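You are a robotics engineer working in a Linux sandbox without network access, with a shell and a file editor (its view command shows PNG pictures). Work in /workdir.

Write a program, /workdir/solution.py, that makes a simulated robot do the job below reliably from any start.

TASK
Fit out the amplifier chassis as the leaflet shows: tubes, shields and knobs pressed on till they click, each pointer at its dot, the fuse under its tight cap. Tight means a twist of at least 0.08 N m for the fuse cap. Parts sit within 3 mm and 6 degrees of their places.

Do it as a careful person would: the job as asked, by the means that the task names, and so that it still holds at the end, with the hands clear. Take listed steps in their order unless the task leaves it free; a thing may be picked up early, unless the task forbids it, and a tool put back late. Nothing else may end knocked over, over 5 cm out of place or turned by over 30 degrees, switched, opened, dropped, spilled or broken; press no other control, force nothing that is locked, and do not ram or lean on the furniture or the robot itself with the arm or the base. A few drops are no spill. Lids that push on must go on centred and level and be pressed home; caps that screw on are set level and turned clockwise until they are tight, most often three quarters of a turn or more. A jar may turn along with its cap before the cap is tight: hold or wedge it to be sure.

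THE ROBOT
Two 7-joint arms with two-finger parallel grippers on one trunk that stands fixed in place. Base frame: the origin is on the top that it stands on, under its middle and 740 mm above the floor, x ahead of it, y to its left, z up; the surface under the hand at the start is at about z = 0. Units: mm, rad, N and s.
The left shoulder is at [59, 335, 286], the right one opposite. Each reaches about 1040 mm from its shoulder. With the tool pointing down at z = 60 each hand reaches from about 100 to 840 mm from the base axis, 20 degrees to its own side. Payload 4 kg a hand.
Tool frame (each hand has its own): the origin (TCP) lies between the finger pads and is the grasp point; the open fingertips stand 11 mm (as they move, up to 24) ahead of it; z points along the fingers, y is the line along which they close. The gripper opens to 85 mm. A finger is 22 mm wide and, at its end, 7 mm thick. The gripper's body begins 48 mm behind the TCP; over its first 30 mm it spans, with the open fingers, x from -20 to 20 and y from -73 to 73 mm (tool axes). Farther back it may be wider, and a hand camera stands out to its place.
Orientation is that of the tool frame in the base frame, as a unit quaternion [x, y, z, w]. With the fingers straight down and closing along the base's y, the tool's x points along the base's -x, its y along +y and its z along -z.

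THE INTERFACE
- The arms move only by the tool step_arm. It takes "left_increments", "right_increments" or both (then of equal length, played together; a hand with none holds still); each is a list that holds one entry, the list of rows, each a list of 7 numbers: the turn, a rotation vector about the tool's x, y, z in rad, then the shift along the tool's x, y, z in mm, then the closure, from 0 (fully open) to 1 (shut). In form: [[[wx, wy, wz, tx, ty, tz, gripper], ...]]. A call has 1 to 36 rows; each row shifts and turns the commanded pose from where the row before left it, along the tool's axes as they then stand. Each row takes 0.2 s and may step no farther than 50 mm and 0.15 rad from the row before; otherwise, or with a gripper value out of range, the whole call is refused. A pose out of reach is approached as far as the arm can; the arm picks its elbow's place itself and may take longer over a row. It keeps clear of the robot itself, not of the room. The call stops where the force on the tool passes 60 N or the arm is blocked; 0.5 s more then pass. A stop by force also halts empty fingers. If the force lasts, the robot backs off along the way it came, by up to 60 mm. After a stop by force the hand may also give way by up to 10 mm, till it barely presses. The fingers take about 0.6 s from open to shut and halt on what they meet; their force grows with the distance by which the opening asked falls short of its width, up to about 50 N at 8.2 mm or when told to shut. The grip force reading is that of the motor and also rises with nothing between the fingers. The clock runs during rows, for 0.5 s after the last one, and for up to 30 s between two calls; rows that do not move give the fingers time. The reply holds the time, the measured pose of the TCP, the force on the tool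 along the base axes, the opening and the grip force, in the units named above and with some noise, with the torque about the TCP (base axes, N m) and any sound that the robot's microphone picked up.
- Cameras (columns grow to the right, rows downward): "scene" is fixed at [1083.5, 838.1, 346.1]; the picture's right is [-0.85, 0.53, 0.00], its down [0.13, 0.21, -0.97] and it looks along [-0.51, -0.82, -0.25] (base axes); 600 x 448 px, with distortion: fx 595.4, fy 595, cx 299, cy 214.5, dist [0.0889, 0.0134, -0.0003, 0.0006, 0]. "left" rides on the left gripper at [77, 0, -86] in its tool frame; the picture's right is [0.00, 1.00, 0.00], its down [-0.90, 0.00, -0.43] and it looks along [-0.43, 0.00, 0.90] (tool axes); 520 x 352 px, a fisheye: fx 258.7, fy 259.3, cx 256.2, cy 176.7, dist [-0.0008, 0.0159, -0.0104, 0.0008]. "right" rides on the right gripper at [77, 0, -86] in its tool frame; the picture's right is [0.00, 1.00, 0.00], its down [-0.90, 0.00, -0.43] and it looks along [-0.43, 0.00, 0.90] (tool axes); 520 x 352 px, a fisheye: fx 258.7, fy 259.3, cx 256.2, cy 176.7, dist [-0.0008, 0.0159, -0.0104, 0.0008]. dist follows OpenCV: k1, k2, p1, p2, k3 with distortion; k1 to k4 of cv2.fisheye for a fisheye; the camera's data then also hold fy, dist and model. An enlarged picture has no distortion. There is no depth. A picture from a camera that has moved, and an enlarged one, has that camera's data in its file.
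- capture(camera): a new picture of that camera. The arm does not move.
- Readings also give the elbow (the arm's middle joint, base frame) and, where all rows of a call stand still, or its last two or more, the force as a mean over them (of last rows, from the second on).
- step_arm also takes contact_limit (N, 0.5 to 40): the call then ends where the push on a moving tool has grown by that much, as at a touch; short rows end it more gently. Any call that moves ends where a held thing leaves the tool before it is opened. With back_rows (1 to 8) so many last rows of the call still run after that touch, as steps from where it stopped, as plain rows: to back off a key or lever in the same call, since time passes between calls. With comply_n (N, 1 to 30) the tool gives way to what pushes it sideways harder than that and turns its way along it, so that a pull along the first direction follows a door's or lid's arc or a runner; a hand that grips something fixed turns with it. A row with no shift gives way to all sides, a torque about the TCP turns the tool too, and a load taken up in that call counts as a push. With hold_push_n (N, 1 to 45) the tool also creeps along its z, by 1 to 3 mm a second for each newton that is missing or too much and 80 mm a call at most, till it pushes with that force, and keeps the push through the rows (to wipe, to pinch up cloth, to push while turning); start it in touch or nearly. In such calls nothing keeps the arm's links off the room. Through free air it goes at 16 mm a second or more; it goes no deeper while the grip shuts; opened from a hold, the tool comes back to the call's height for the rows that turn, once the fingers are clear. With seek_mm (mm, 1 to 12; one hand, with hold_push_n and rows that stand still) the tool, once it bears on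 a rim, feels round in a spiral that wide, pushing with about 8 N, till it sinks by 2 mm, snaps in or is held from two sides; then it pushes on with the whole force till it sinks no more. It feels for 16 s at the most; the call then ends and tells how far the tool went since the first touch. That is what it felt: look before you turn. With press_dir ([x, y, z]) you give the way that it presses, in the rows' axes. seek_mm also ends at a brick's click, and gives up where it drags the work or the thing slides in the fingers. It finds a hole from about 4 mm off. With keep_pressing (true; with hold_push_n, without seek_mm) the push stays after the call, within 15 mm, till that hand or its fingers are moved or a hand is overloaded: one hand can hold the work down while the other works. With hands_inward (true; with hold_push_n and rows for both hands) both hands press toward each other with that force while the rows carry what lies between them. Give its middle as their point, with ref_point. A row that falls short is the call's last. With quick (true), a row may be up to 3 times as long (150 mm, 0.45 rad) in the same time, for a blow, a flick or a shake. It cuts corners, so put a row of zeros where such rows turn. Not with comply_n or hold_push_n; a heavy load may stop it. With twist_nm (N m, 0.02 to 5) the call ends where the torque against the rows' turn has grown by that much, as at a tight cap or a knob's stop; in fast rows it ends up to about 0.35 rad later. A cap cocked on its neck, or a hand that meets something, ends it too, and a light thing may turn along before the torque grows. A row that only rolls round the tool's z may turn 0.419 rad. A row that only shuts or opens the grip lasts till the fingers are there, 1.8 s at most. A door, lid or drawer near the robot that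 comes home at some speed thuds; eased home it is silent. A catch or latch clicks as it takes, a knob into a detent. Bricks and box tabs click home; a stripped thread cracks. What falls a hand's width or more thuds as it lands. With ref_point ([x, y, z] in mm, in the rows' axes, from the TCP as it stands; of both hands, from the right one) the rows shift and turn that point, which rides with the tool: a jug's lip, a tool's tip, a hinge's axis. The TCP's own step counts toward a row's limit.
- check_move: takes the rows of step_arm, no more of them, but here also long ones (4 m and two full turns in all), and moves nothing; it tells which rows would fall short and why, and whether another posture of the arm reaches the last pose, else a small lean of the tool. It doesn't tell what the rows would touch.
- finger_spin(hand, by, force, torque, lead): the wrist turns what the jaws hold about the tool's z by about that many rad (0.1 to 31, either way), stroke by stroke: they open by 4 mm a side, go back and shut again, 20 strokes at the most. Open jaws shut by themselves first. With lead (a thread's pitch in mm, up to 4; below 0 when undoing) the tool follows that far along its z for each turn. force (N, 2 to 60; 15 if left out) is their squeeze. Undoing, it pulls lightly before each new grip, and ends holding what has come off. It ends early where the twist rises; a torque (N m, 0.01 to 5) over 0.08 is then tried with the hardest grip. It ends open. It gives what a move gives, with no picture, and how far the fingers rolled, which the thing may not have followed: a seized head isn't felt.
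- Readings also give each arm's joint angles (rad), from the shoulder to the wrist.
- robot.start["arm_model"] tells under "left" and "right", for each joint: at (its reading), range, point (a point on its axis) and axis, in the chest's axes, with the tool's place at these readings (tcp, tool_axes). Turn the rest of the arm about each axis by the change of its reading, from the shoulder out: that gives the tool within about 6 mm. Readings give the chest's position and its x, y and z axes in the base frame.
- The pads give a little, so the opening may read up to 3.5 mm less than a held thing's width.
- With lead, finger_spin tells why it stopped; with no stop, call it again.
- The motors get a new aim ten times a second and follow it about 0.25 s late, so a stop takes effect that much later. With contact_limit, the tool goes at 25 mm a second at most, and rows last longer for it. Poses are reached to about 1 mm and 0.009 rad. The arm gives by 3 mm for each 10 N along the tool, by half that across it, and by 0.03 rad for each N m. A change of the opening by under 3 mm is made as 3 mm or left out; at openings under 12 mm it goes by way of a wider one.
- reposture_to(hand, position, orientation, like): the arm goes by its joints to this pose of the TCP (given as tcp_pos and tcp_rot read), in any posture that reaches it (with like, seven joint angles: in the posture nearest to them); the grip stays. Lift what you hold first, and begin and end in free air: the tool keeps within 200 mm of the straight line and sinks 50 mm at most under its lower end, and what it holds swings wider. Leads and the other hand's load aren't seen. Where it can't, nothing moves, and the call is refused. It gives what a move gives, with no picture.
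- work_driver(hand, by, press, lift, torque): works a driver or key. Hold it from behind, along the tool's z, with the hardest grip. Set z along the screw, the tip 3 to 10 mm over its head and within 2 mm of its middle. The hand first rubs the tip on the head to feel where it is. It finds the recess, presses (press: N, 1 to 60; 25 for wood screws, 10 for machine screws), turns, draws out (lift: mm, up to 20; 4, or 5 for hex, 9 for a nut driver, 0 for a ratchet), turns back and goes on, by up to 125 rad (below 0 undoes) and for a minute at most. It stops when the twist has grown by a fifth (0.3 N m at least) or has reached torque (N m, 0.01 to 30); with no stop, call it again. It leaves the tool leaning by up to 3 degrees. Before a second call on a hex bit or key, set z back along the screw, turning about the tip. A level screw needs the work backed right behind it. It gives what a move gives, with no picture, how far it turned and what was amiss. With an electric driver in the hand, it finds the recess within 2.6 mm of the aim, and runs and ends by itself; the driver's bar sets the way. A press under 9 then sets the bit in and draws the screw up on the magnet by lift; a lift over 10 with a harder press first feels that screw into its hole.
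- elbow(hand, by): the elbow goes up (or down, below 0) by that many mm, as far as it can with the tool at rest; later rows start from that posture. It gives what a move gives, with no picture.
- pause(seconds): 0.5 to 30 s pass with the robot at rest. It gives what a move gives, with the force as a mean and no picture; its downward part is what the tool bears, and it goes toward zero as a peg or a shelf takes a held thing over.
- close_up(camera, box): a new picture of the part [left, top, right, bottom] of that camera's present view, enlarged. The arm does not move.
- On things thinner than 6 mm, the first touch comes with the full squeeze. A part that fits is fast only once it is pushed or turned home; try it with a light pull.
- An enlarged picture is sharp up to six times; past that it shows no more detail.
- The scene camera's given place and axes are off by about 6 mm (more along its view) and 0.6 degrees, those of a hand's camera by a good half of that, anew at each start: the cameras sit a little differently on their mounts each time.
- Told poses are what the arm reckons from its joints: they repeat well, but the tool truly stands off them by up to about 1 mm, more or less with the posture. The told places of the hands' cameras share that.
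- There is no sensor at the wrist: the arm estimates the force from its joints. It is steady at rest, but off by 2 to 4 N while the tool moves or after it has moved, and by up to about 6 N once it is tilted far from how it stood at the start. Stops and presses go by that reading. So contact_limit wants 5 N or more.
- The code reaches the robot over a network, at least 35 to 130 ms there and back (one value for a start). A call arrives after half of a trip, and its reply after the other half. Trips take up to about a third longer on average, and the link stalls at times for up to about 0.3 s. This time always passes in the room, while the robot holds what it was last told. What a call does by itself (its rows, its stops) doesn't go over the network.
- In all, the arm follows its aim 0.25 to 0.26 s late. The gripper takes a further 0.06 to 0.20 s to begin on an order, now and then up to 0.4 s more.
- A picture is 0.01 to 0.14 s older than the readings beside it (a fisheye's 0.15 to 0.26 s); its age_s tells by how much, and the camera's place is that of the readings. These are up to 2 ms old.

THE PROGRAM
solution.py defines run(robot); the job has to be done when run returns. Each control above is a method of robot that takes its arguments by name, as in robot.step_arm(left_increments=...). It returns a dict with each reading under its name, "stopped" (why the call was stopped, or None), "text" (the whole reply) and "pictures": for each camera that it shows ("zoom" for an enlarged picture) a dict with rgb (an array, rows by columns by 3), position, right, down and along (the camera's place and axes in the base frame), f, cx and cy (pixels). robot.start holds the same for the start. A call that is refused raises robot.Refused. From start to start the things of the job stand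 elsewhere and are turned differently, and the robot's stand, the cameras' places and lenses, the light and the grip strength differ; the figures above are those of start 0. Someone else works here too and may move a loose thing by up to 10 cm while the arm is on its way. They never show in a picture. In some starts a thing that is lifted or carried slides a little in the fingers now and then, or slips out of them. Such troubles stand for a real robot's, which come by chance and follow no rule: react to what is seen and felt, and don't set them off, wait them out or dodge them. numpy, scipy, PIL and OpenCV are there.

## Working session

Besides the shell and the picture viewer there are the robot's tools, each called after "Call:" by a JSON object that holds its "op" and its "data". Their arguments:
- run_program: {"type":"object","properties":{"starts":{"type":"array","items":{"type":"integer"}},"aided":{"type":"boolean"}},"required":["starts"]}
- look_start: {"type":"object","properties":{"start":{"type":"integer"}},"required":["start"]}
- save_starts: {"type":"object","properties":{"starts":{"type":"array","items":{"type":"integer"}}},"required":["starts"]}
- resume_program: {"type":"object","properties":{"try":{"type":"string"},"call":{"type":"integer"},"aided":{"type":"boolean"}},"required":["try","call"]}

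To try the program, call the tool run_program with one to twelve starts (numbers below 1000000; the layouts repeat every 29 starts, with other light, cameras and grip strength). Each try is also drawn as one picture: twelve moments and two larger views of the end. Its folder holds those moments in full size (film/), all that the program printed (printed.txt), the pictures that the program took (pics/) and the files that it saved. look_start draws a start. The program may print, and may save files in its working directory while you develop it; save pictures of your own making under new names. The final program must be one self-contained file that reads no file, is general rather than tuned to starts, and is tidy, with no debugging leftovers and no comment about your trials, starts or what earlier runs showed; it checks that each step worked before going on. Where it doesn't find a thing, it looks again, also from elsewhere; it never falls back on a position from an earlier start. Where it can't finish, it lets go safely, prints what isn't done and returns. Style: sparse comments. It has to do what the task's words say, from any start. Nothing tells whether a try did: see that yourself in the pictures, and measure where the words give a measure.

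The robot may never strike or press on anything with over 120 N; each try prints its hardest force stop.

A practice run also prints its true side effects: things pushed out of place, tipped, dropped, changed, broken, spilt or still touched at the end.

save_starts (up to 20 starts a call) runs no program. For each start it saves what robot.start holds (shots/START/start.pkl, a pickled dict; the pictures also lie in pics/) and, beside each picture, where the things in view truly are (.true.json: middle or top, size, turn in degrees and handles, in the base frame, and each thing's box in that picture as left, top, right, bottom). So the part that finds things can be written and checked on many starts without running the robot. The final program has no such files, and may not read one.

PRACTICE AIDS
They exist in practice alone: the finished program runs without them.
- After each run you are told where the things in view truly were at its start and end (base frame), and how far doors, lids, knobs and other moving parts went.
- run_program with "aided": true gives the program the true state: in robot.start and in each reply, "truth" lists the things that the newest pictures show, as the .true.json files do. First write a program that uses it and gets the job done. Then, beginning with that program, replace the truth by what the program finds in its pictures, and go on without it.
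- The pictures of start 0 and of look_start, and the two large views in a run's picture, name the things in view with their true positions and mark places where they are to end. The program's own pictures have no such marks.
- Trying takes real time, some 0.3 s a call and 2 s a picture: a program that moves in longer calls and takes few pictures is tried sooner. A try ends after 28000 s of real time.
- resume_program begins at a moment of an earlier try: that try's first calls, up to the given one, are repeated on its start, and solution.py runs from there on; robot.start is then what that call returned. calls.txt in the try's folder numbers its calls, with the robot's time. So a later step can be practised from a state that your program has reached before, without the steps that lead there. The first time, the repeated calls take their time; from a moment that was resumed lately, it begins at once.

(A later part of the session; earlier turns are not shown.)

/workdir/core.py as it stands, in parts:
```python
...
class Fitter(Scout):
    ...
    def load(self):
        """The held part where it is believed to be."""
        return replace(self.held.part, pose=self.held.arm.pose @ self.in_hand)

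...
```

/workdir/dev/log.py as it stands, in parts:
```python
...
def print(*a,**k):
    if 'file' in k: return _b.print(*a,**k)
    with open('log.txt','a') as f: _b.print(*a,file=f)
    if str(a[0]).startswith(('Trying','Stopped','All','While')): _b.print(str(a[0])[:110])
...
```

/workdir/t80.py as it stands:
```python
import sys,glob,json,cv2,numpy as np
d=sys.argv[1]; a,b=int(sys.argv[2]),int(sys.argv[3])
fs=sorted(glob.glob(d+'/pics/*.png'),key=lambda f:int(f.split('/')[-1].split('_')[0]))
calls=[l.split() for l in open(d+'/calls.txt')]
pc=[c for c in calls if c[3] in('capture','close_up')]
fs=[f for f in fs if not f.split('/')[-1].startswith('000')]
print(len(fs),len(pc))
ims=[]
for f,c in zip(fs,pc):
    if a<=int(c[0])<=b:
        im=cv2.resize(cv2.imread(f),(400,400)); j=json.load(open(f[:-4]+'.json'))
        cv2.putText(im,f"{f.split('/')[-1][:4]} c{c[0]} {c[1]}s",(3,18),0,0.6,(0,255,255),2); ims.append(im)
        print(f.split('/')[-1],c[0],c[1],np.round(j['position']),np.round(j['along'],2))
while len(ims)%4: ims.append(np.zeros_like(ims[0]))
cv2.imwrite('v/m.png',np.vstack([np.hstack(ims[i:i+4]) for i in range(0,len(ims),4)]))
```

View /workdir/v/m.png

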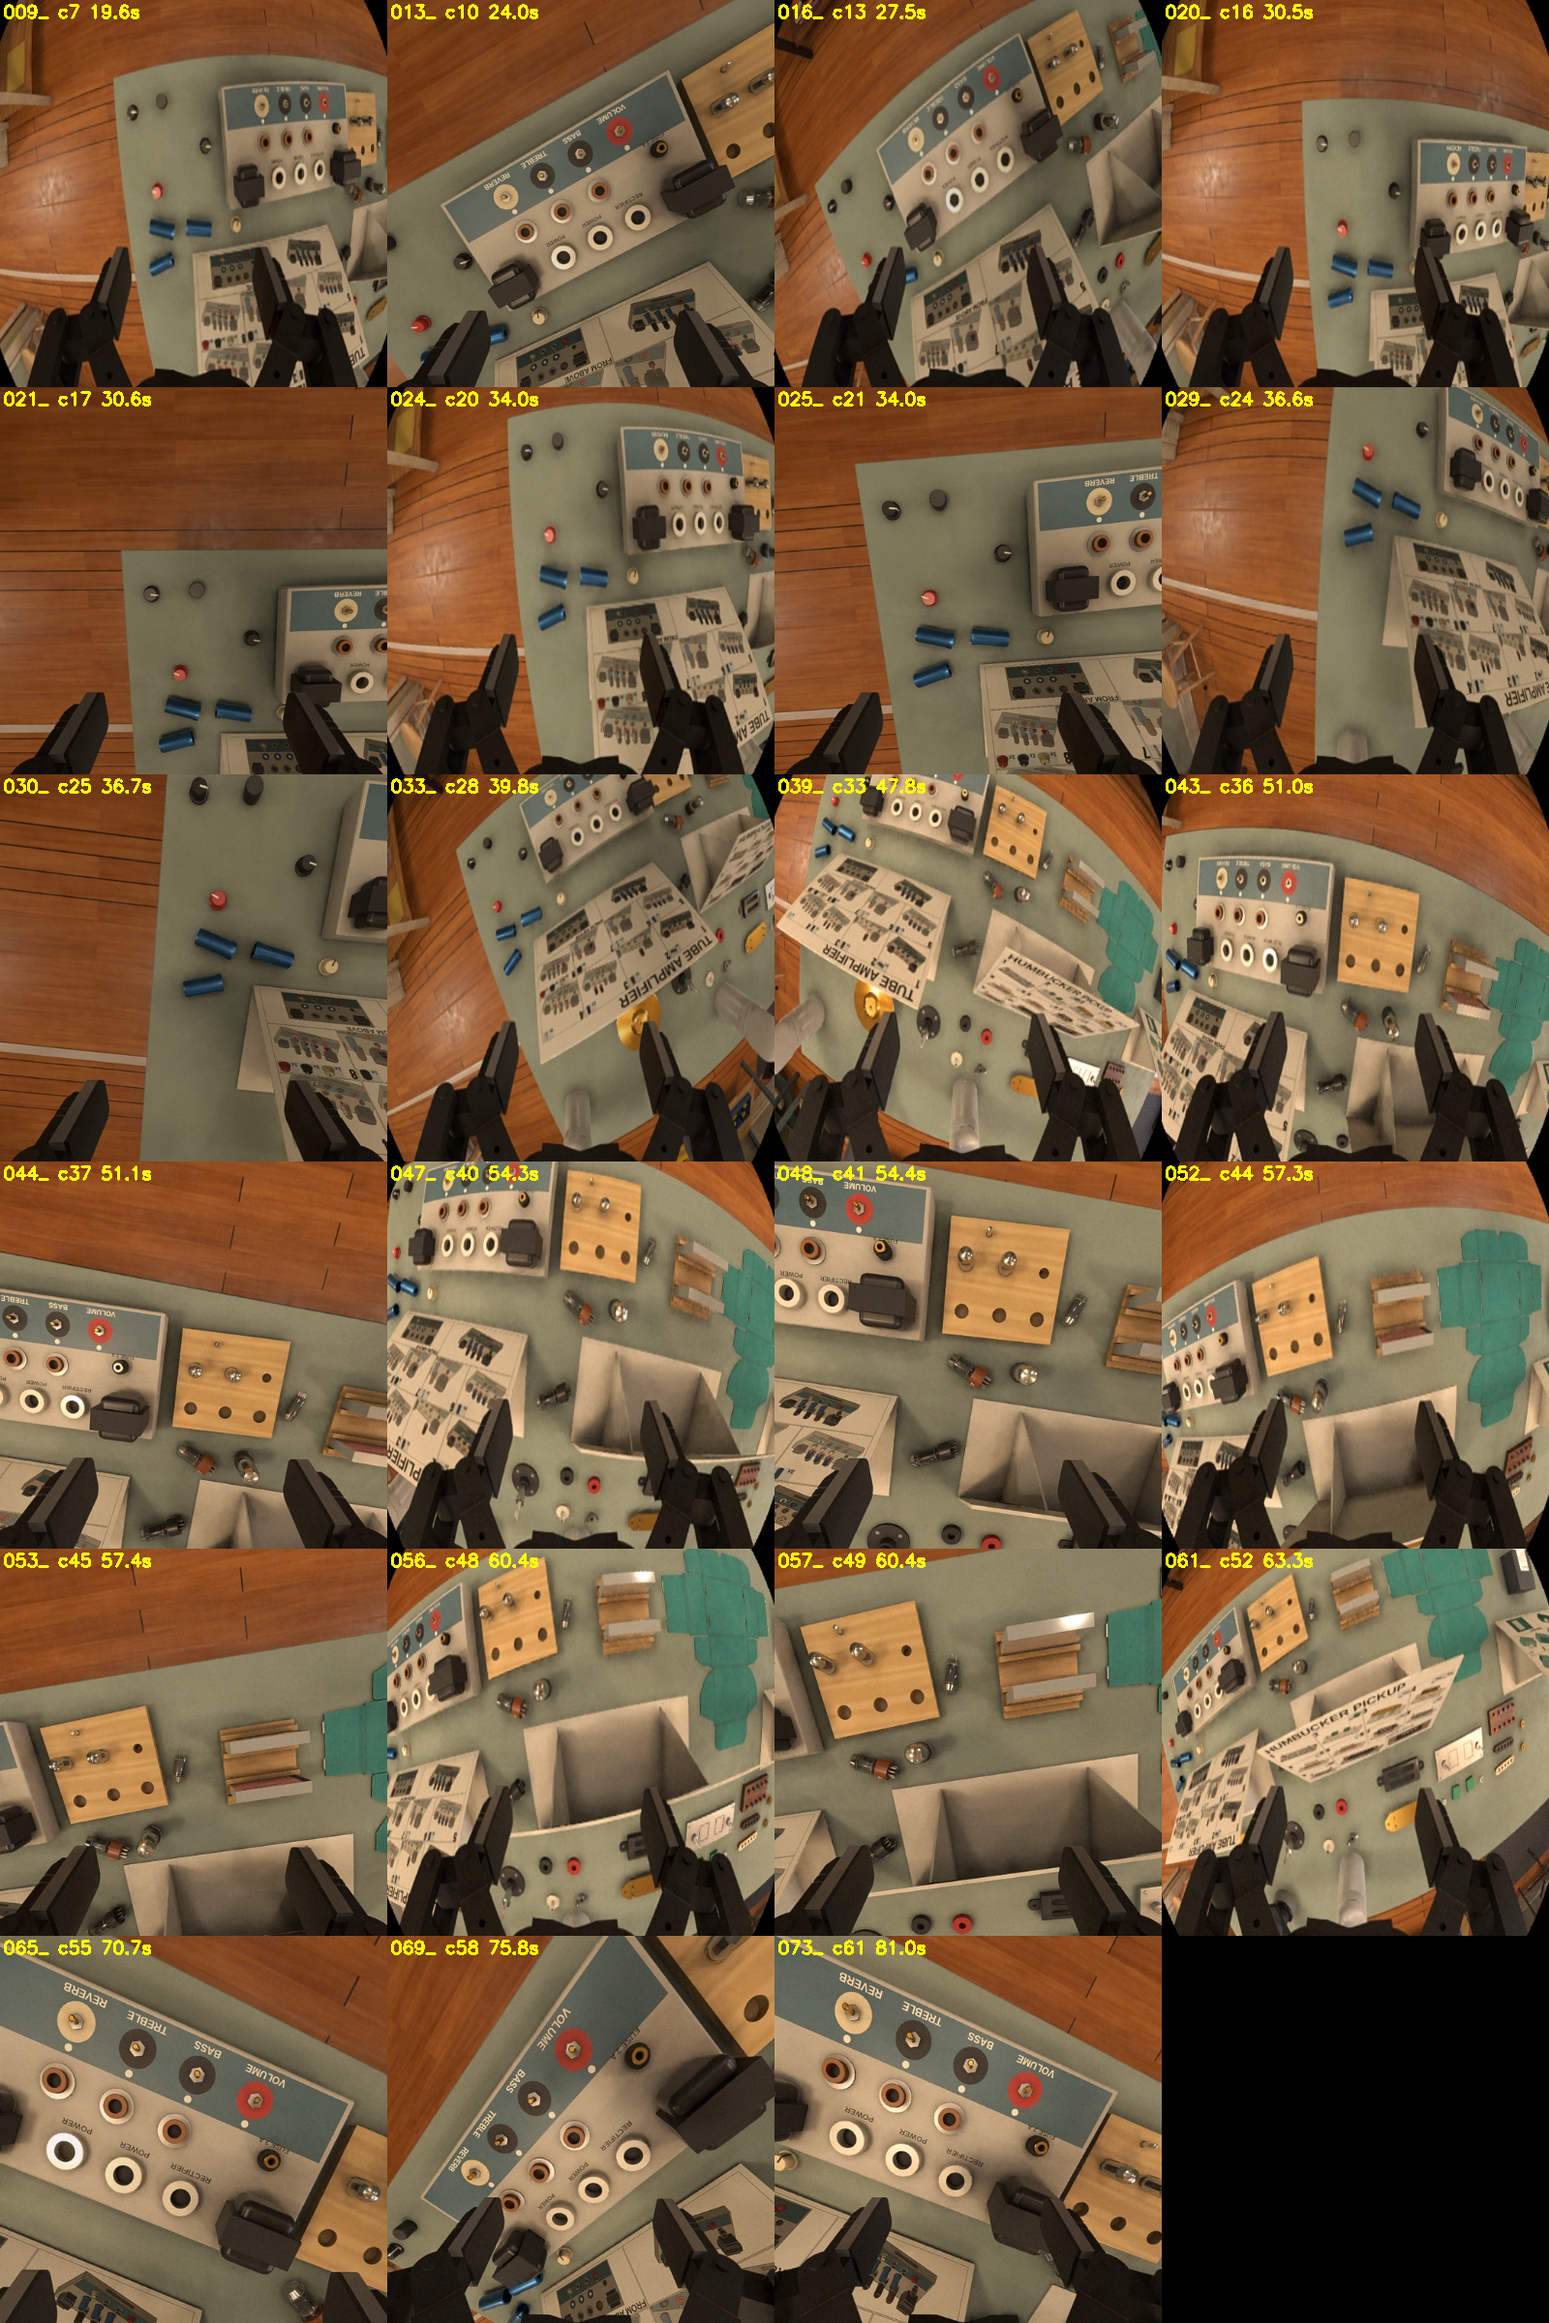

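```bash
cd /workdir && cat src/70_survey.py src/50_bench.py
```

```text
# ---------------------------------------------------------------- looking round

SIGHT = unit(vec(0, -0.2, 1))


def unknown(height):
    return [Box(placed(0, 0), (250, 1200), (-1500, 1500), (0, height))]


UNKNOWN = unknown(285)


class Scout:
    """Moves the hands' cameras about and keeps the picture of the bench up to date."""

    def __init__(self, rig):
        self.rig, self.arms, self.busy = rig, rig.arms, set(rig.arms)
        self.bench, self.sweeps = None, 0

    def solids(self):
        return self.bench.solids() if self.bench and self.bench.clutter else UNKNOWN

    def park(self, arm):
        arm.travel(arm.parking, self.solids())
        self.busy.discard(arm)

    def use(self, arm):
        for other in self.busy - {arm}:
            self.park(other)
        self.busy.add(arm)

    def vantage(self, arm, target, distance, earlier=(), roll=0., solids=None):
        """Takes the camera to a steep, free view of the target that differs from the earlier ones."""
        solids = solids or self.solids()
        azimuth, tilt, away = grid(range(-60, 61, 15), range(-20, 61, 8), distance * vec(1, 1.2, 1.45, 1.8)).T
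        R = lean(arm.azimuth(target) + azimuth, tilt) @ turn('z', roll)
        sight = R @ arm.camera.R @ SIGHT
        eyes = target - away[:, None] * sight
        tools = Pose(eyes - R @ arm.camera.p, R)
        cost = 3 * away / distance + 8 * (1 + sight[:, 2]) + np.abs(azimuth) / 100 + arm.reluctance(tools)
        for view in earlier:
            cost += 4 * np.exp(-(norm(sight - unit(target - view.eye.p)) / 0.3) ** 2)
        live = np.flatnonzero((arm.outline(tools)[2] > 10) & (arm.room(tools, round(arm.gap), solids) > 15))
        if solids is not UNKNOWN:
            area, screens = target + grid((-30, 0, 30), (-30, 0, 30), [0]), self.bench.screens
            cost[live] += [6 - 6 * in_sight(eye, area, screens).mean() for eye in eyes[live]]
        for index in live[np.argsort(cost[live])][:40]:
            q = arm.solve(tools[index])
            if q is not None and abs(q[4]) < 1.2 and (route := arm.route(tools[index], solids)):
                self.use(arm)
                return arm.travel(tools[index], solids, route=route)
        raise Trouble('no place to look from')

    def nearest_arm(self, point):
        return min(self.arms, key=lambda arm: norm(point - arm.shoulder))

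    def tall_things(self, chassis):
        """What stands on the chassis and hides its print."""
        fitted = self.bench.with_chassis(chassis) if self.bench else []
        return chassis_solids(chassis)[1:5] + [solid for part in fitted for solid in part.solids]

    def find_chassis(self):
        left = self.rig.arms[0]
        for y in (260, 0, 520, -250):
            self.vantage(left, vec(700, y, 0), 470)
            wide = left.look()
            rough = spot_chassis(wide)[1]
            self.vantage(left, rough.p, 450)
            close = left.look(rough.p, 260)
            rough = spot_chassis(close)[1]
            frame, share = fit_edges(close, rough, CHASSIS_EDGES, self.tall_things(rough), (9, 6, 4, 2.5, 1.2))
            if share > 0.5:
                return placed(*frame.p[:2], frame.yaw)
        raise Trouble('the chassis is not to be seen')

    def sweep(self):
        """Wide and enlarged views of the bench on both sides of the chassis, each time from other places."""
        wide, close, shift = [], [], 60 * toward(130. * self.sweeps) * bool(self.sweeps)
        self.sweeps += 1
        spots = [(0, 0, 0), (80, 320, 0), (-60, 280, 0), (-190, 370, 0), (-200, 120, 1), (-200, -200, 1),
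                 (40, -230, 0), (-110, -260, 0), (20, -440, 0), (-120, -420, 0), (-200, -480, 1)]
        for x, y, overview in spots:
            target = vec(690 + x, self.bench.chassis.p[1] + y, 0) + shift
            arm = self.nearest_arm(target + [0, 60, 0])
            self.vantage(arm, target, 600 if overview else 450, solids=UNKNOWN)
            wide.append(arm.look())
            if arm.bench_colour is None:
                arm.bench_colour = bench_colour(wide[-1], self.bench.chassis)
            if y and not overview:
                close.append(arm.look(target, 270))
        return wide, close

    def calibrate(self, arm):
        views, chassis = [], self.bench.chassis
        solids = [solid.grown(10) for solid in self.bench.fixtures] + unknown(150 if self.bench.fitted else 100)
        target = chassis.at(15, 0, DECK)
        target[1] += np.clip(arm.shoulder[1] - target[1], -50, 50)
        for distance, roll in ((380, 0), (230, 70), (230, 0), (230, -70), (330, -50), (200, 20)):
            self.vantage(arm, target, distance, roll=roll, solids=solids)
            views.append(arm.look(target, 170))
        return calibrate(arm, views, chassis, self.tall_things(chassis))

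    def start(self):
        """Surveys the bench; True once that is done."""
        for arm in self.arms:
            arm.move(arm.aim + max(0, 390 - arm.aim.p[2]) * UP, 40)
        self.bench = bench = Bench(self.find_chassis())
        self.arms = [arm for arm in self.rig.arms if norm(bench.chassis.p - arm.shoulder) < 900] or self.rig.arms
        wide, close = self.sweep()
        bench.find_leaflets(wide)
        self.measure_chassis()
        self.study(wide, close)
        return True

    def measure_chassis(self):
        frames = [self.calibrate(arm) for arm in self.arms[::-1]]
        self.bench.move_chassis(placed(*np.mean([frame.p[:2] for frame in frames], 0), frames[0].yaw))

    def study(self, wide, close):
        bench = self.bench
        bench.refit_leaflets(wide)
        bench.find_rack(close)
        bench.take_stock(close, ((320, 920), bench.chassis.p[1] + vec(-600, 560)))
        bench.find_clutter(wide + close)

    def search(self):
        self.study(*self.sweep())

    def examine(self, centre, radius, distance, count):
        """Takes stock round a point from several sides; returns the views."""
        arm, views, bench = self.nearest_arm(centre), [], self.bench
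        for _ in range(count):
            self.vantage(arm, centre, distance, views)
            views.append(arm.look(centre, radius + 65))
        if bench.over_rack(centre):
            bench.refit_rack(views)
        area = centre[:2, None] + (radius + 32) * vec(-1, 1)
        bench.take_stock(views, area, lambda part: norm((part.middle - centre)[:2]) < radius)
        return views

    def look_round(self, point):
        self.examine(vec(*point[:2], 15), 135, 330, 3)

    def inspect(self, part):
        """Looks closely at where the part is believed to be; returns the part of that kind found there, or None."""
        bench, views = self.bench, self.examine(part.middle, 40, 230, 2)
        near = [other for other in bench.of_kind(part.kind) if norm(other.middle - part.middle) < 42]
        found = min(near, key=lambda other: norm(other.middle - part.middle), default=None)
        if found and not bench.in_rack(found):
            found.certainty = part.certainty * round(found.pose.z @ part.pose.z) * found.lying
            refine(views, found, bench.screens)
        return found
# ---------------------------------------------------------------- the bench and what stands on it

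RACK_TOP = 20.
RACK_LARGE = [(-45, y) for y in (-58, 0, 58)]
RACK_SMALL = [(20, y) for y in (-58, 0, 58)]
RACK_FUSE = [(62, 29)]
CLUTTER_HEIGHT = 85.
RACK_EDGES = edge_model(
    [(RACK_LARGE, 10.5, RACK_TOP, BRIGHTER), (RACK_SMALL, 7.2, RACK_TOP, BRIGHTER)],
    [(vec(80 * side, 0, RACK_TOP), (side, 0, 0), 80, (-1, -0.6, -0.2)) for side in (-1, 1)]
    + [(vec(0, 85 * side, RACK_TOP), (0, side, 0), 75, (-1, -0.6, -0.2)) for side in (-1, 1)])


def bench_colour(view, chassis):
    """The commonest colour round the chassis, in opponent colours."""
    points = chassis.apply(grid(np.arange(-130, 131, 6), np.arange(-450, 451, 6), [0]))
    colours = opponents(view.pick(view.image, points[view.shows(points, chassis_solids(chassis)[:5])]))
    alike = (np.abs(colours[::7, None] - colours) < [0.6, 0.025, 0.06]).all(-1)
    return np.median(colours[alike[alike.sum(1).argmax()]], 0)


def leaflet_solids(frame):
    """A leaflet's stand: the foot plate, the board that leans back along x, and its two struts."""
    board = frame @ Pose(vec(-94, 0, 0), turn('y', 30.))
    solids = [Box(frame, (-97, 97), (-210, 210), (0, 3)), Box(board, (-3, 3), (-210, 210), (0, 307))]
    strut = frame @ Pose(vec(92, 0, 0), turn('y', -15.))
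    return solids + [Box(strut, (-70, 0), (y - 3, y + 3), (0, 225)) for y in (-140, 140)]


def rack_solid(frame):
    return Box(frame, (-80, 80), (-85, 85), (0, RACK_TOP))


def leaflet_outline(margin):
    """Points along the rims of board and plate, that far outside them."""
    slope = vec(0.5, 0, 0.866)
    points = [vec(-94, y, 0) + (307 + margin) * slope for y in np.linspace(-200, 200, 16)]
    points += [vec(x + np.sign(x) * margin, y, 0) for x in (-97, 97) for y in np.linspace(-200, 200, 12)]
    for y in (-210 - margin, 210 + margin):
        points += [vec(-94, y, 0) + s * slope for s in np.linspace(20, 297, 10)]
        points += [vec(x, y, 0) for x in np.linspace(-80, 87, 6)]
    return np.array(points)


def fit_leaflet(views, frame):
    """Shifts a leaflet till there is paper just inside its outline and none outside; returns the contrast too."""
    for step, margin in ((20, 16), (12, 12), (8, 8), (4, 6), (2, 4), (1, 4), (0, 9)):
        frames = [frame @ placed(*move * [step, step, step / 4]) for move in grid(*[(0, -1, 1)] * 3)]
        inner, outer = (np.array([f.apply(outline) for f in frames]) for outline in map(leaflet_outline, (-margin, margin)))
        score, count = 0, 30
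        for view in views:
            seen = view.shows(inner[0]) & view.shows(outer[0])
            inside, outside = (view.pick(view.likeness['paper'], points) for points in (inner, outer))
            score, count = score + ((2 * inside - 1 - outside) * seen).sum(1), count + seen.sum()
        frame = frames[score.argmax()]
    return score.max() / count, frame


def draw_footprint(x, y):
    beyond = np.maximum(np.abs(x) - 97, np.abs(y) - 210)
    return np.where(beyond < 0, 1, -1) / (beyond < 24).sum(), beyond < 24


def draw_rack(x, y):
    beyond = np.maximum(np.abs(x) - 80, np.abs(y) - 85)
    return np.where(beyond < 0, 1, -2) / (beyond < 16).sum(), beyond < 16


def spot_rack(view, solids):
    """The rack's frame as this view shows it, and the share of its edges that agree."""
    sheet = Sheet((300, 960), view.eye.p[1] + vec(-330, 330), 3)
    points = sheet.points(RACK_TOP)
    wood = 0.9 * view.pick(view.likeness['wood'], points) * view.shows(points, solids)
    rough = best_match(wood, draw_rack, 140, sheet, range(0, 90, 4), cv2.TM_CCORR)[1]
    return max((fit_edges(view, rough @ placed(0, 0, yaw), RACK_EDGES, solids, (7, 4, 2.5, 1.2, 0.8))
                for yaw in range(0, 360, 90)), key=lambda fit: fit[1])


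def convex(mask):
    hull = cv2.convexHull(np.argwhere(mask)[:, ::-1].astype(np.int32))
    return cv2.fillConvexPoly(np.zeros(mask.shape, np.uint8), hull, 1) > 0


class Clutter(Box):
    """Whatever else stands on the bench, as columns over its footprint."""

    def __init__(self, sheet, mask):
        super().__init__(placed(0, 0), (-2000, 2000), (-2000, 2000), (0, CLUTTER_HEIGHT))
        self.sheet = sheet
        self.away = ndimage.distance_transform_edt(~mask) * sheet.pitch if mask.any() else np.full(mask.shape, 99.)

    def outside(self, local):
        return np.array([self.away[self.sheet.cell(local.T)] - 0.5, local[2] - self.half[2]])


class Bench:
    """What is known of the bench and of the things on it."""

    def __init__(self, chassis):
        self.chassis, self.rack, self.leaflets, self.clutter = chassis, None, [], []
        self.loose, self.fitted, self.fallen = [], [], set()
        self.sheet = Sheet((200, 1000), chassis.p[1] + vec(-760, 640), 4)
        self.top = self.stand = self.bare = self.foreign = None

    @property
    def fixtures(self):
        solids = chassis_solids(self.chassis)
        for frame in self.leaflets:
            plate, *boards = leaflet_solids(frame)
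            solids += [plate] + [board.grown(4) for board in boards]
        return solids + ([rack_solid(self.rack)] if self.rack else [])

    @property
    def screens(self):
        """What hides parts from view."""
        return [solid for solid in self.fixtures if solid.half.max() > 20 and solid.half[2] > 2] \
            + [Box(frame, (-60, 80), (-150, 150), (0, 12)) for frame in self.leaflets]

    @property
    def obstacles(self):
        """All but the parts; what stands between the robot and the leaflets may be tall and is hard to see."""
        behind = [Box(placed(*frame.p[:2]), (-600, -100), (-260, 230), (0, 125)) for frame in self.leaflets]
        return self.fixtures + self.clutter + behind

    def solids(self, without=None):
        parts = [part for part in self.loose + self.fitted if part is not without]
        return self.obstacles + [solid for part in parts for solid in part.solids]

    def covered(self, solids, margin):
        points = self.sheet.points(2)
        return np.any([solid.distance(points) < margin for solid in solids], 0)

    def shares(self, views, name, solids=()):
        """How like the colour each view shows each cell of the bench, and whether it shows the cell."""
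        points = self.sheet.points(0)
        seen = np.array([view.shows(points, solids) & (unit(view.eye.p - points)[..., 2] > 0.55) for view in views])
        return seen * [view.pick(view.likeness[name], points) for view in views], seen

    def find_leaflets(self, views):
        bare = ndimage.binary_opening(self.shares(views, 'bench')[0].max(0) > 0.5)
        self.top = convex(ndimage.binary_opening(bare, iterations=5))
        paper, seen = self.shares(views, 'paper')
        evidence = np.where(bare, -1, paper.sum(0) / np.maximum(seen.sum(0), 1))
        evidence[self.covered(chassis_solids(self.chassis)[:1], 5) | ~self.top] = -0.5
        for _ in range(3):
            roughs = [best_match(evidence, draw_footprint, 270, self.sheet, range(yaw - 42, yaw + 48, 6), cv2.TM_CCORR)[1]
                      for yaw in (0, 90)]
            score, frame = max((fit_leaflet(views, rough @ placed(x, 0, yaw))
                                for rough in roughs for x in (-40, 0, 40) for yaw in (0, 180)), key=lambda fit: fit[0])
            self.leaflets += [frame] * bool(score > 0.32)
            evidence[self.covered([leaflet_solids(f)[0] for f in ([frame] if score > 0.32 else roughs)], 10)] = -1
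        if not self.leaflets:
            raise Trouble('the leaflet is not to be seen')
        self.foreign = self.sheet.xy[..., 0] < min(frame.p[0] for frame in self.leaflets)

    def refit_leaflets(self, views):
        fits = [fit_leaflet(views, frame) for frame in self.leaflets]
        self.leaflets = [new if score > 0.35 else old for old, (score, new) in zip(self.leaflets, fits)]

    def find_rack(self, views):
        self.rack = None
        frame, share = max((spot_rack(view, self.screens) for view in views), key=lambda fit: fit[1])
        if share < 0.42:
            raise Trouble('the rack is not to be seen')
        self.rack = placed(*frame.p[:2], frame.yaw)
        wood, seen = self.shares(views, 'wood', self.screens)
        wood = (wood.sum(0) > 0.3 * seen.sum(0)) & ndimage.binary_erosion(self.top, iterations=5)
        wood &= ~self.covered(self.fixtures, 8)
        patches, count = ndimage.label(ndimage.binary_closing(ndimage.binary_opening(wood), iterations=4))
        self.stand = np.zeros(wood.shape, bool)
        for patch in range(1, count + 1):
            if (patches == patch).sum() > 200:
                self.stand |= convex(patches == patch)

    def refit_rack(self, views):
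        fits = [fit_edges(view, self.rack, RACK_EDGES, self.screens[:3]) for view in views]
        frames = [frame for frame, share in fits if share > 0.4]
        if frames:
            rack = placed(*np.mean([frame.p[:2] for frame in frames], 0), frames[0].yaw)
            for part in filter(self.in_rack, self.loose):
                part.pose = rack @ self.rack.inverse() @ part.pose
            self.rack = rack

    def with_chassis(self, frame):
        """The fitted parts as they would stand with the chassis at this frame."""
        return [replace(part, pose=frame @ self.chassis.inverse() @ part.pose) for part in self.fitted]

    def move_chassis(self, frame):
        self.fitted, self.chassis = self.with_chassis(frame), frame

    def of_kind(self, kind):
        return [part for part in self.loose if part.kind is kind]

    def over_rack(self, point):
        return bool(rack_solid(self.rack).distance(vec(*point[:2], RACK_TOP / 2)) < 0)

    def in_rack(self, part):
        return self.over_rack(part.middle) and part.floor < RACK_TOP - 3 and not part.lying

    def find_clutter(self, views):
        bench, seen = self.shares(views, 'bench', self.screens)
        first, self.bare, self.clutter = self.bare is None, bench.sum(0) > 0.25 * seen.sum(0), []
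        other = self.top & (seen.sum(0) > 1) & ~self.bare & ~self.covered(self.solids(), 6)
        self.clutter = [Clutter(self.sheet, ndimage.binary_opening(other, iterations=3) | self.stand)]
        if first:
            self.foreign &= ~ndimage.binary_erosion(self.bare, iterations=8)

    def free_places(self, part, tilt):
        """Poses on the bare bench, away from its rim, at which the part would touch nothing."""
        inside = ndimage.binary_erosion(self.top, iterations=10) & (self.sheet.xy[..., 0] > 380) & ~self.foreign
        inside &= ndimage.binary_erosion(ndimage.binary_closing(self.bare, iterations=6), iterations=4)
        spots, yaws = self.sheet.xy[::6, ::6][inside[::6, ::6]], np.arange(0, 360, 20)
        places = resting(part.kind, np.c_[np.repeat(spots, len(yaws), 0), np.tile(yaws, len(spots))], tilt)
        axes = places.apply(np.linspace(0, part.kind.length, 4)[:, None] * UP)
        room = np.min([solid.distance(axes).min(1) for solid in self.solids(part)], 0) - part.kind.radius
        return places[(room > 12) & inside[self.sheet.cell(axes)].all(1)]

    def levels(self):
        """Where parts may be: the height of each level, its cells, and the kinds to look for there."""
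        under_boards = [Box(frame, (-94, 45), (-210, 210), (0, 12)) for frame in self.leaflets]
        top = ndimage.binary_erosion(self.top, iterations=2) & ~ndimage.binary_dilation(self.stand) \
            & ~self.covered(self.screens + under_boards, 4)
        rack = self.covered([rack_solid(self.rack)], 0)
        deck = ndimage.binary_erosion(self.covered(chassis_solids(self.chassis)[:1], 0), iterations=2)
        for group in ((RECTIFIER, POWER, PREAMP, SHIELD, CAP, *KNOBS), self.fallen & {FUSE}):
            kinds = [kind for kind in group if sum(part.kind is kind for part in self.fitted) < kind.count]
            fallen = [kind for kind in kinds if kind in self.fallen]
            yield from (level for level in ((0., top, kinds), (RACK_TOP, rack, fallen), (DECK, deck, fallen)) if level[2])

    def candidates(self, views, area, floor, cells, kinds):
        """Whatever parts the views might show on a level, within the area's ranges of x and y."""
        sheet, height = (Sheet(*area, 2), FUSE.radius) if FUSE in kinds else (Sheet(*area, 4), 11)
        points, screens = sheet.points(floor + height), self.screens + [solid for part in self.fitted for solid in part.solids]
        seen = np.array([view.shows(points, screens) for view in views])
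        fused = {name: np.where(seen, [view.pick(view.likeness[name], points) for view in views], 1).min(0) * seen.any(0)
                 for name in ('metal', 'black', 'brown', 'blue', 'red', 'cream', 'paper')}
        pale = self.covered([leaflet_solids(frame)[0] for frame in self.leaflets] + screens[:1], 4)[self.sheet.cell(points)]
        fused['metal'] = np.where(pale, 2 * fused['black'] - 1, fused['metal']).clip(0) + fused['brown']
        found = []
        for kind in kinds:
            likely = cv2.GaussianBlur(fused[kind.colour], (0, 0), 1) > 0.3
            seeds = sheet.xy[likely & cells[self.sheet.cell(points)]]
            for tilt in ((0,) if kind.short else (0, 90)) * bool(len(seeds)):
                for spot in spot_parts(views, kind, tilt, seeds, floor):
                    showing = [view for view in views if view.shows(vec(*spot[:2], floor + 15)[None], screens)[0]]
                    found += [fit_part(showing, kind, spot + [0, 0, flip], tilt, screens, floor=floor)
                              for flip in (0, 180)[:(1 + (tilt == 90)) * bool(showing)]]
        found = [replace(part, score=part.score - doubt(views, part)) if part.kind is FUSE else part for part in found]
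        solids = chassis_solids(self.chassis) + [rack_solid(self.rack)] + screens[len(self.screens):]
        return [part for part in found if part.score > 0.27 and cells[self.sheet.cell(part.middle)]
                and min(solid.distance(part.balls[0]).min() for solid in solids) > 0.35 * part.kind.radius]

    def racked(self, views):
        """The parts that the views might show in the holes of the rack."""
        found = []
        for kind, holes, floor in ((None, RACK_LARGE, 10), (PREAMP, RACK_SMALL, 13), (FUSE, RACK_FUSE, 6)):
            for hole in holes:
                pose = self.rack @ placed(*hole, 0, floor)
                part = Part(kind or octal_kind(views, pose, self.screens), pose)
                (score,), (area,) = agreement(views, part.kind, pose[None], 2.5, self.screens)
                found.append(replace(part, score=score + 0.1, area=area))
        return found

    def identify(self, views, blob):
        """A short part as its stripe shows it and, where one may have fallen over, its outline; None if it is no such part."""
        kind, (contrast, angle) = blob.kind, pointer(views, blob)
        upright = (contrast > 0.15) == (kind in KNOBS)
        if not any(other.short and other.colour == kind.colour for other in self.fallen):
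            return replace(blob, pose=placed(*blob.pose.p[:2], angle, blob.floor)) if upright else None
        views = [view for view in views if view.shows(blob.middle[None], self.screens)[0]]
        tilts = ([0] * int(upright) + [90, 180] * (kind in self.fallen)) * bool(views)
        fits = [traced(views, kind, blob.middle, tilt, blob.floor) for tilt in tilts]
        return max((fit for fit in fits if fit.score > 0.4), key=lambda fit: fit.score, default=None)

    def take_stock(self, views, area, within=lambda part: True):
        """Puts the parts that best explain the views in place of those believed to be there."""
        kept, found = [part for part in self.loose if not within(part)], []
        for part in [part for level in self.levels() for part in self.candidates(views, area, *level)] + self.racked(views):
            least = 0.33 if not self.foreign[self.sheet.cell(part.middle)] else 0.5 if part.kind in (SHIELD, *KNOBS) else 1
            part = self.identify(views, part) if part.kind.short else part
            if part and part.score > least:
                found.append(part)
        chosen = []
        for part in sorted(found, key=lambda part: -part.evidence):
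            if not any(part.overlaps(other) or other.overlaps(part) for other in chosen):
                chosen.append(part)
        chosen = [part for part in chosen if within(part)]
        self.loose = chosen + [part for part in kept if not any(part.overlaps(other) for other in chosen)]
```

```bash
cd /workdir && export OMP_NUM_THREADS=1 OPENBLAS_NUM_THREADS=1 && sed -i 's/(400,400)/(W,W)/; s/%4/%C/; s/i+4/i+C/; s/len(ims),4/len(ims),C/; s/^d=sys.argv\[1\]/C=int(sys.argv[4]) if len(sys.argv)>4 else 4; W=1600\/\/C\nd=sys.argv[1]/' t80.py && python3 t80.py runs/046_start1007 53 190 7; ls -d runs/*start21 runs/*start50 runs/*start79 2>/dev/null; cat shots/21/pics/*scene*.true.json | head -c 300; python3 - <<'E'
import json,glob
for f in glob.glob('/workdir/shots/21/pics/*.true.json'):
    j=json.load(open(f)); 
    for t in (j if isinstance(j,list) else j.get('things',j)):
        if 'power' in t['name'] or 'leaflet' in t['name'] or 'cream' in t['name']: print(f.split('/')[-1],t['name'],t.get('middle'),t.get('yaw',t.get('turn')))
E
```

```text
212 212
065_zoom.png 55 70.7 [713. -35. 434.] [-0.21 -0.09 -0.97]
069_zoom.png 58 75.8 [726. -88. 278.] [-0.24  0.34 -0.91]
073_zoom.png 61 81.0 [708. -38. 284.] [-0.22 -0.09 -0.97]
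077_zoom.png 64 86.2 [682.   8. 278.] [ 0.09 -0.4  -0.91]
080_zoom.png 67 89.0 [660.   8. 377.] [ 0.06 -0.33 -0.94]
084_zoom.png 70 94.1 [736. -43. 251.] [-0.37 -0.   -0.93]
093_left.png 77 107.3 [719. 257. 470.] [-0.23  0.03 -0.97]
096_zoom.png 80 111.8 [700.  -1. 450.] [-0.2   0.11 -0.97]
100_left.png 83 115.7 [667.  46. 450.] [-0.21  0.1  -0.97]
103_left.png 86 118.7 [749. 375. 450.] [-0.23 -0.01 -0.97]
104_zoom.png 87 118.8 [749. 375. 450.] [-0.23 -0.01 -0.97]
108_left.png 90 121.9 [609. 334. 450.] [-0.23 -0.   -0.97]
109_zoom.png 91 121.9 [609. 334. 450.] [-0.23 -0.   -0.97]
112_left.png 94 124.3 [479. 428. 450.] [-0.23 -0.06 -0.97]
113_zoom.png 95 124.4 [479. 428. 450.] [-0.23 -0.06 -0.97]
117_left.png 98 127.5 [472. 165. 600.] [-0.22  0.09 -0.97]
123_right.png 103 135.7 [ 471. -135.  600.] [-0.21 -0.1  -0.97]
126_right.png 106 138.5 [ 708. -171.  449.] [-0.23 -0.06 -0.97]
127_zoom.png 107 138.6 [ 708. -171.  449.] [-0.23 -0.06 -0.97]
130_right.png 110 141.6 [ 557. -201.  450.] [-0.22 -0.06 -0.97]
131_zoom.png 111 141.7 [ 557. -201.  450.] [-0.22 -0.06 -0.97]
135_right.png 114 144.5 [ 688. -386.  450.] [-0.23  0.02 -0.97]
136_zoom.png 115 144.5 [ 688. -386.  450.] [-0.23  0.02 -0.97]
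139_right.png 118 147.3 [ 548. -366.  450.] [-0.24  0.02 -0.97]
140_zoom.png 119 147.4 [ 548. -366.  450.] [-0.24  0.02 -0.97]
143_right.png 122 150.3 [ 473. -430.  600.] [-0.23  0.06 -0.97]
147_zoom.png 125 156.5 [712. -35. 434.] [-0.21 -0.09 -0.97]
150_zoom.png 128 161.8 [725. -88. 277.] [-0.24  0.34 -0.91]
154_zoom.png 131 166.9 [708. -38. 284.] [-0.22 -0.09 -0.97]
157_zoom.png 134 172.2 [681.   8. 278.] [ 0.09 -0.4  -0.91]
160_zoom.png 137 174.9 [659.   8. 377.] [ 0.06 -0.33 -0.94]
164_zoom.png 140 180.1 [737. -43. 251.] [-0.37 -0.   -0.93]
173_left.png 148 194.1 [718. 258. 470.] [-0.23  0.02 -0.97]
177_zoom.png 151 198.7 [701.  -0. 449.] [-0.21  0.11 -0.97]
180_left.png 154 203.6 [641. -28. 448.] [-0.09  0.05 -1.  ]
183_left.png 157 206.5 [777. 266. 449.] [-0.23  0.02 -0.97]
184_zoom.png 158 206.6 [777. 267. 449.] [-0.23  0.02 -0.97]
188_left.png 161 209.8 [637. 226. 450.] [-0.23  0.04 -0.97]
189_zoom.png 162 209.9 [637. 226. 450.] [-0.23  0.04 -0.97]
192_left.png 165 212.6 [507. 318. 450.] [-0.23  0.01 -0.97]
193_zoom.png 166 212.6 [507. 318. 450.] [-0.23  0.01 -0.97]
196_left.png 169 216.0 [499.  56. 600.] [-0.2   0.13 -0.97]
202_right.png 174 224.0 [ 501. -246.  600.] [-0.23 -0.04 -0.97]
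205_right.png 177 227.0 [ 735. -278.  450.] [-0.23 -0.02 -0.97]
206_zoom.png 178 227.0 [ 735. -278.  450.] [-0.23 -0.02 -0.97]
209_right.png 181 230.1 [ 586. -309.  449.] [-0.24 -0.01 -0.97]
210_zoom.png 182 230.2 [ 586. -309.  449.] [-0.24 -0.01 -0.97]
214_right.png 185 233.3 [ 716. -494.  449.] [-0.23  0.06 -0.97]
215_zoom.png 186 233.3 [ 716. -494.  449.] [-0.23  0.06 -0.97]
218_right.png 189 236.3 [ 576. -474.  449.] [-0.23  0.06 -0.97]
219_zoom.png 190 236.4 [ 576. -474.  449.] [-0.23  0.06 -0.97]
runs/014_start21
runs/031_start21
runs/037_start21
{"time_s": 0.0, "things": [{"name": "amplifier chassis", "centre": [689.0, 6.0, 58.0], "size": [360.0, 190.0, 115.0], "yaw": 92.0, "tilt": 0, "foot_top_z": [0.0, 115.0], "box": [157, 156, 352, 307]}, {"name": "cartridge fuse", "centre": [761.0, -253.0, 22.0], "size": [6.0, 6.0, 32.0], "yaw": 93.0, "000_scene.true.json power tube None 38.0
000_scene.true.json power tube None -167.0
000_scene.true.json cream pointer knob None -108.0
000_right.true.json power tube None 38.0
000_right.true.json power tube None -167.0
000_right.true.json cream pointer knob None -108.0
000_left.true.json power tube None 38.0
000_left.true.json power tube None -167.0
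000_left.true.json cream pointer knob None -108.0
```

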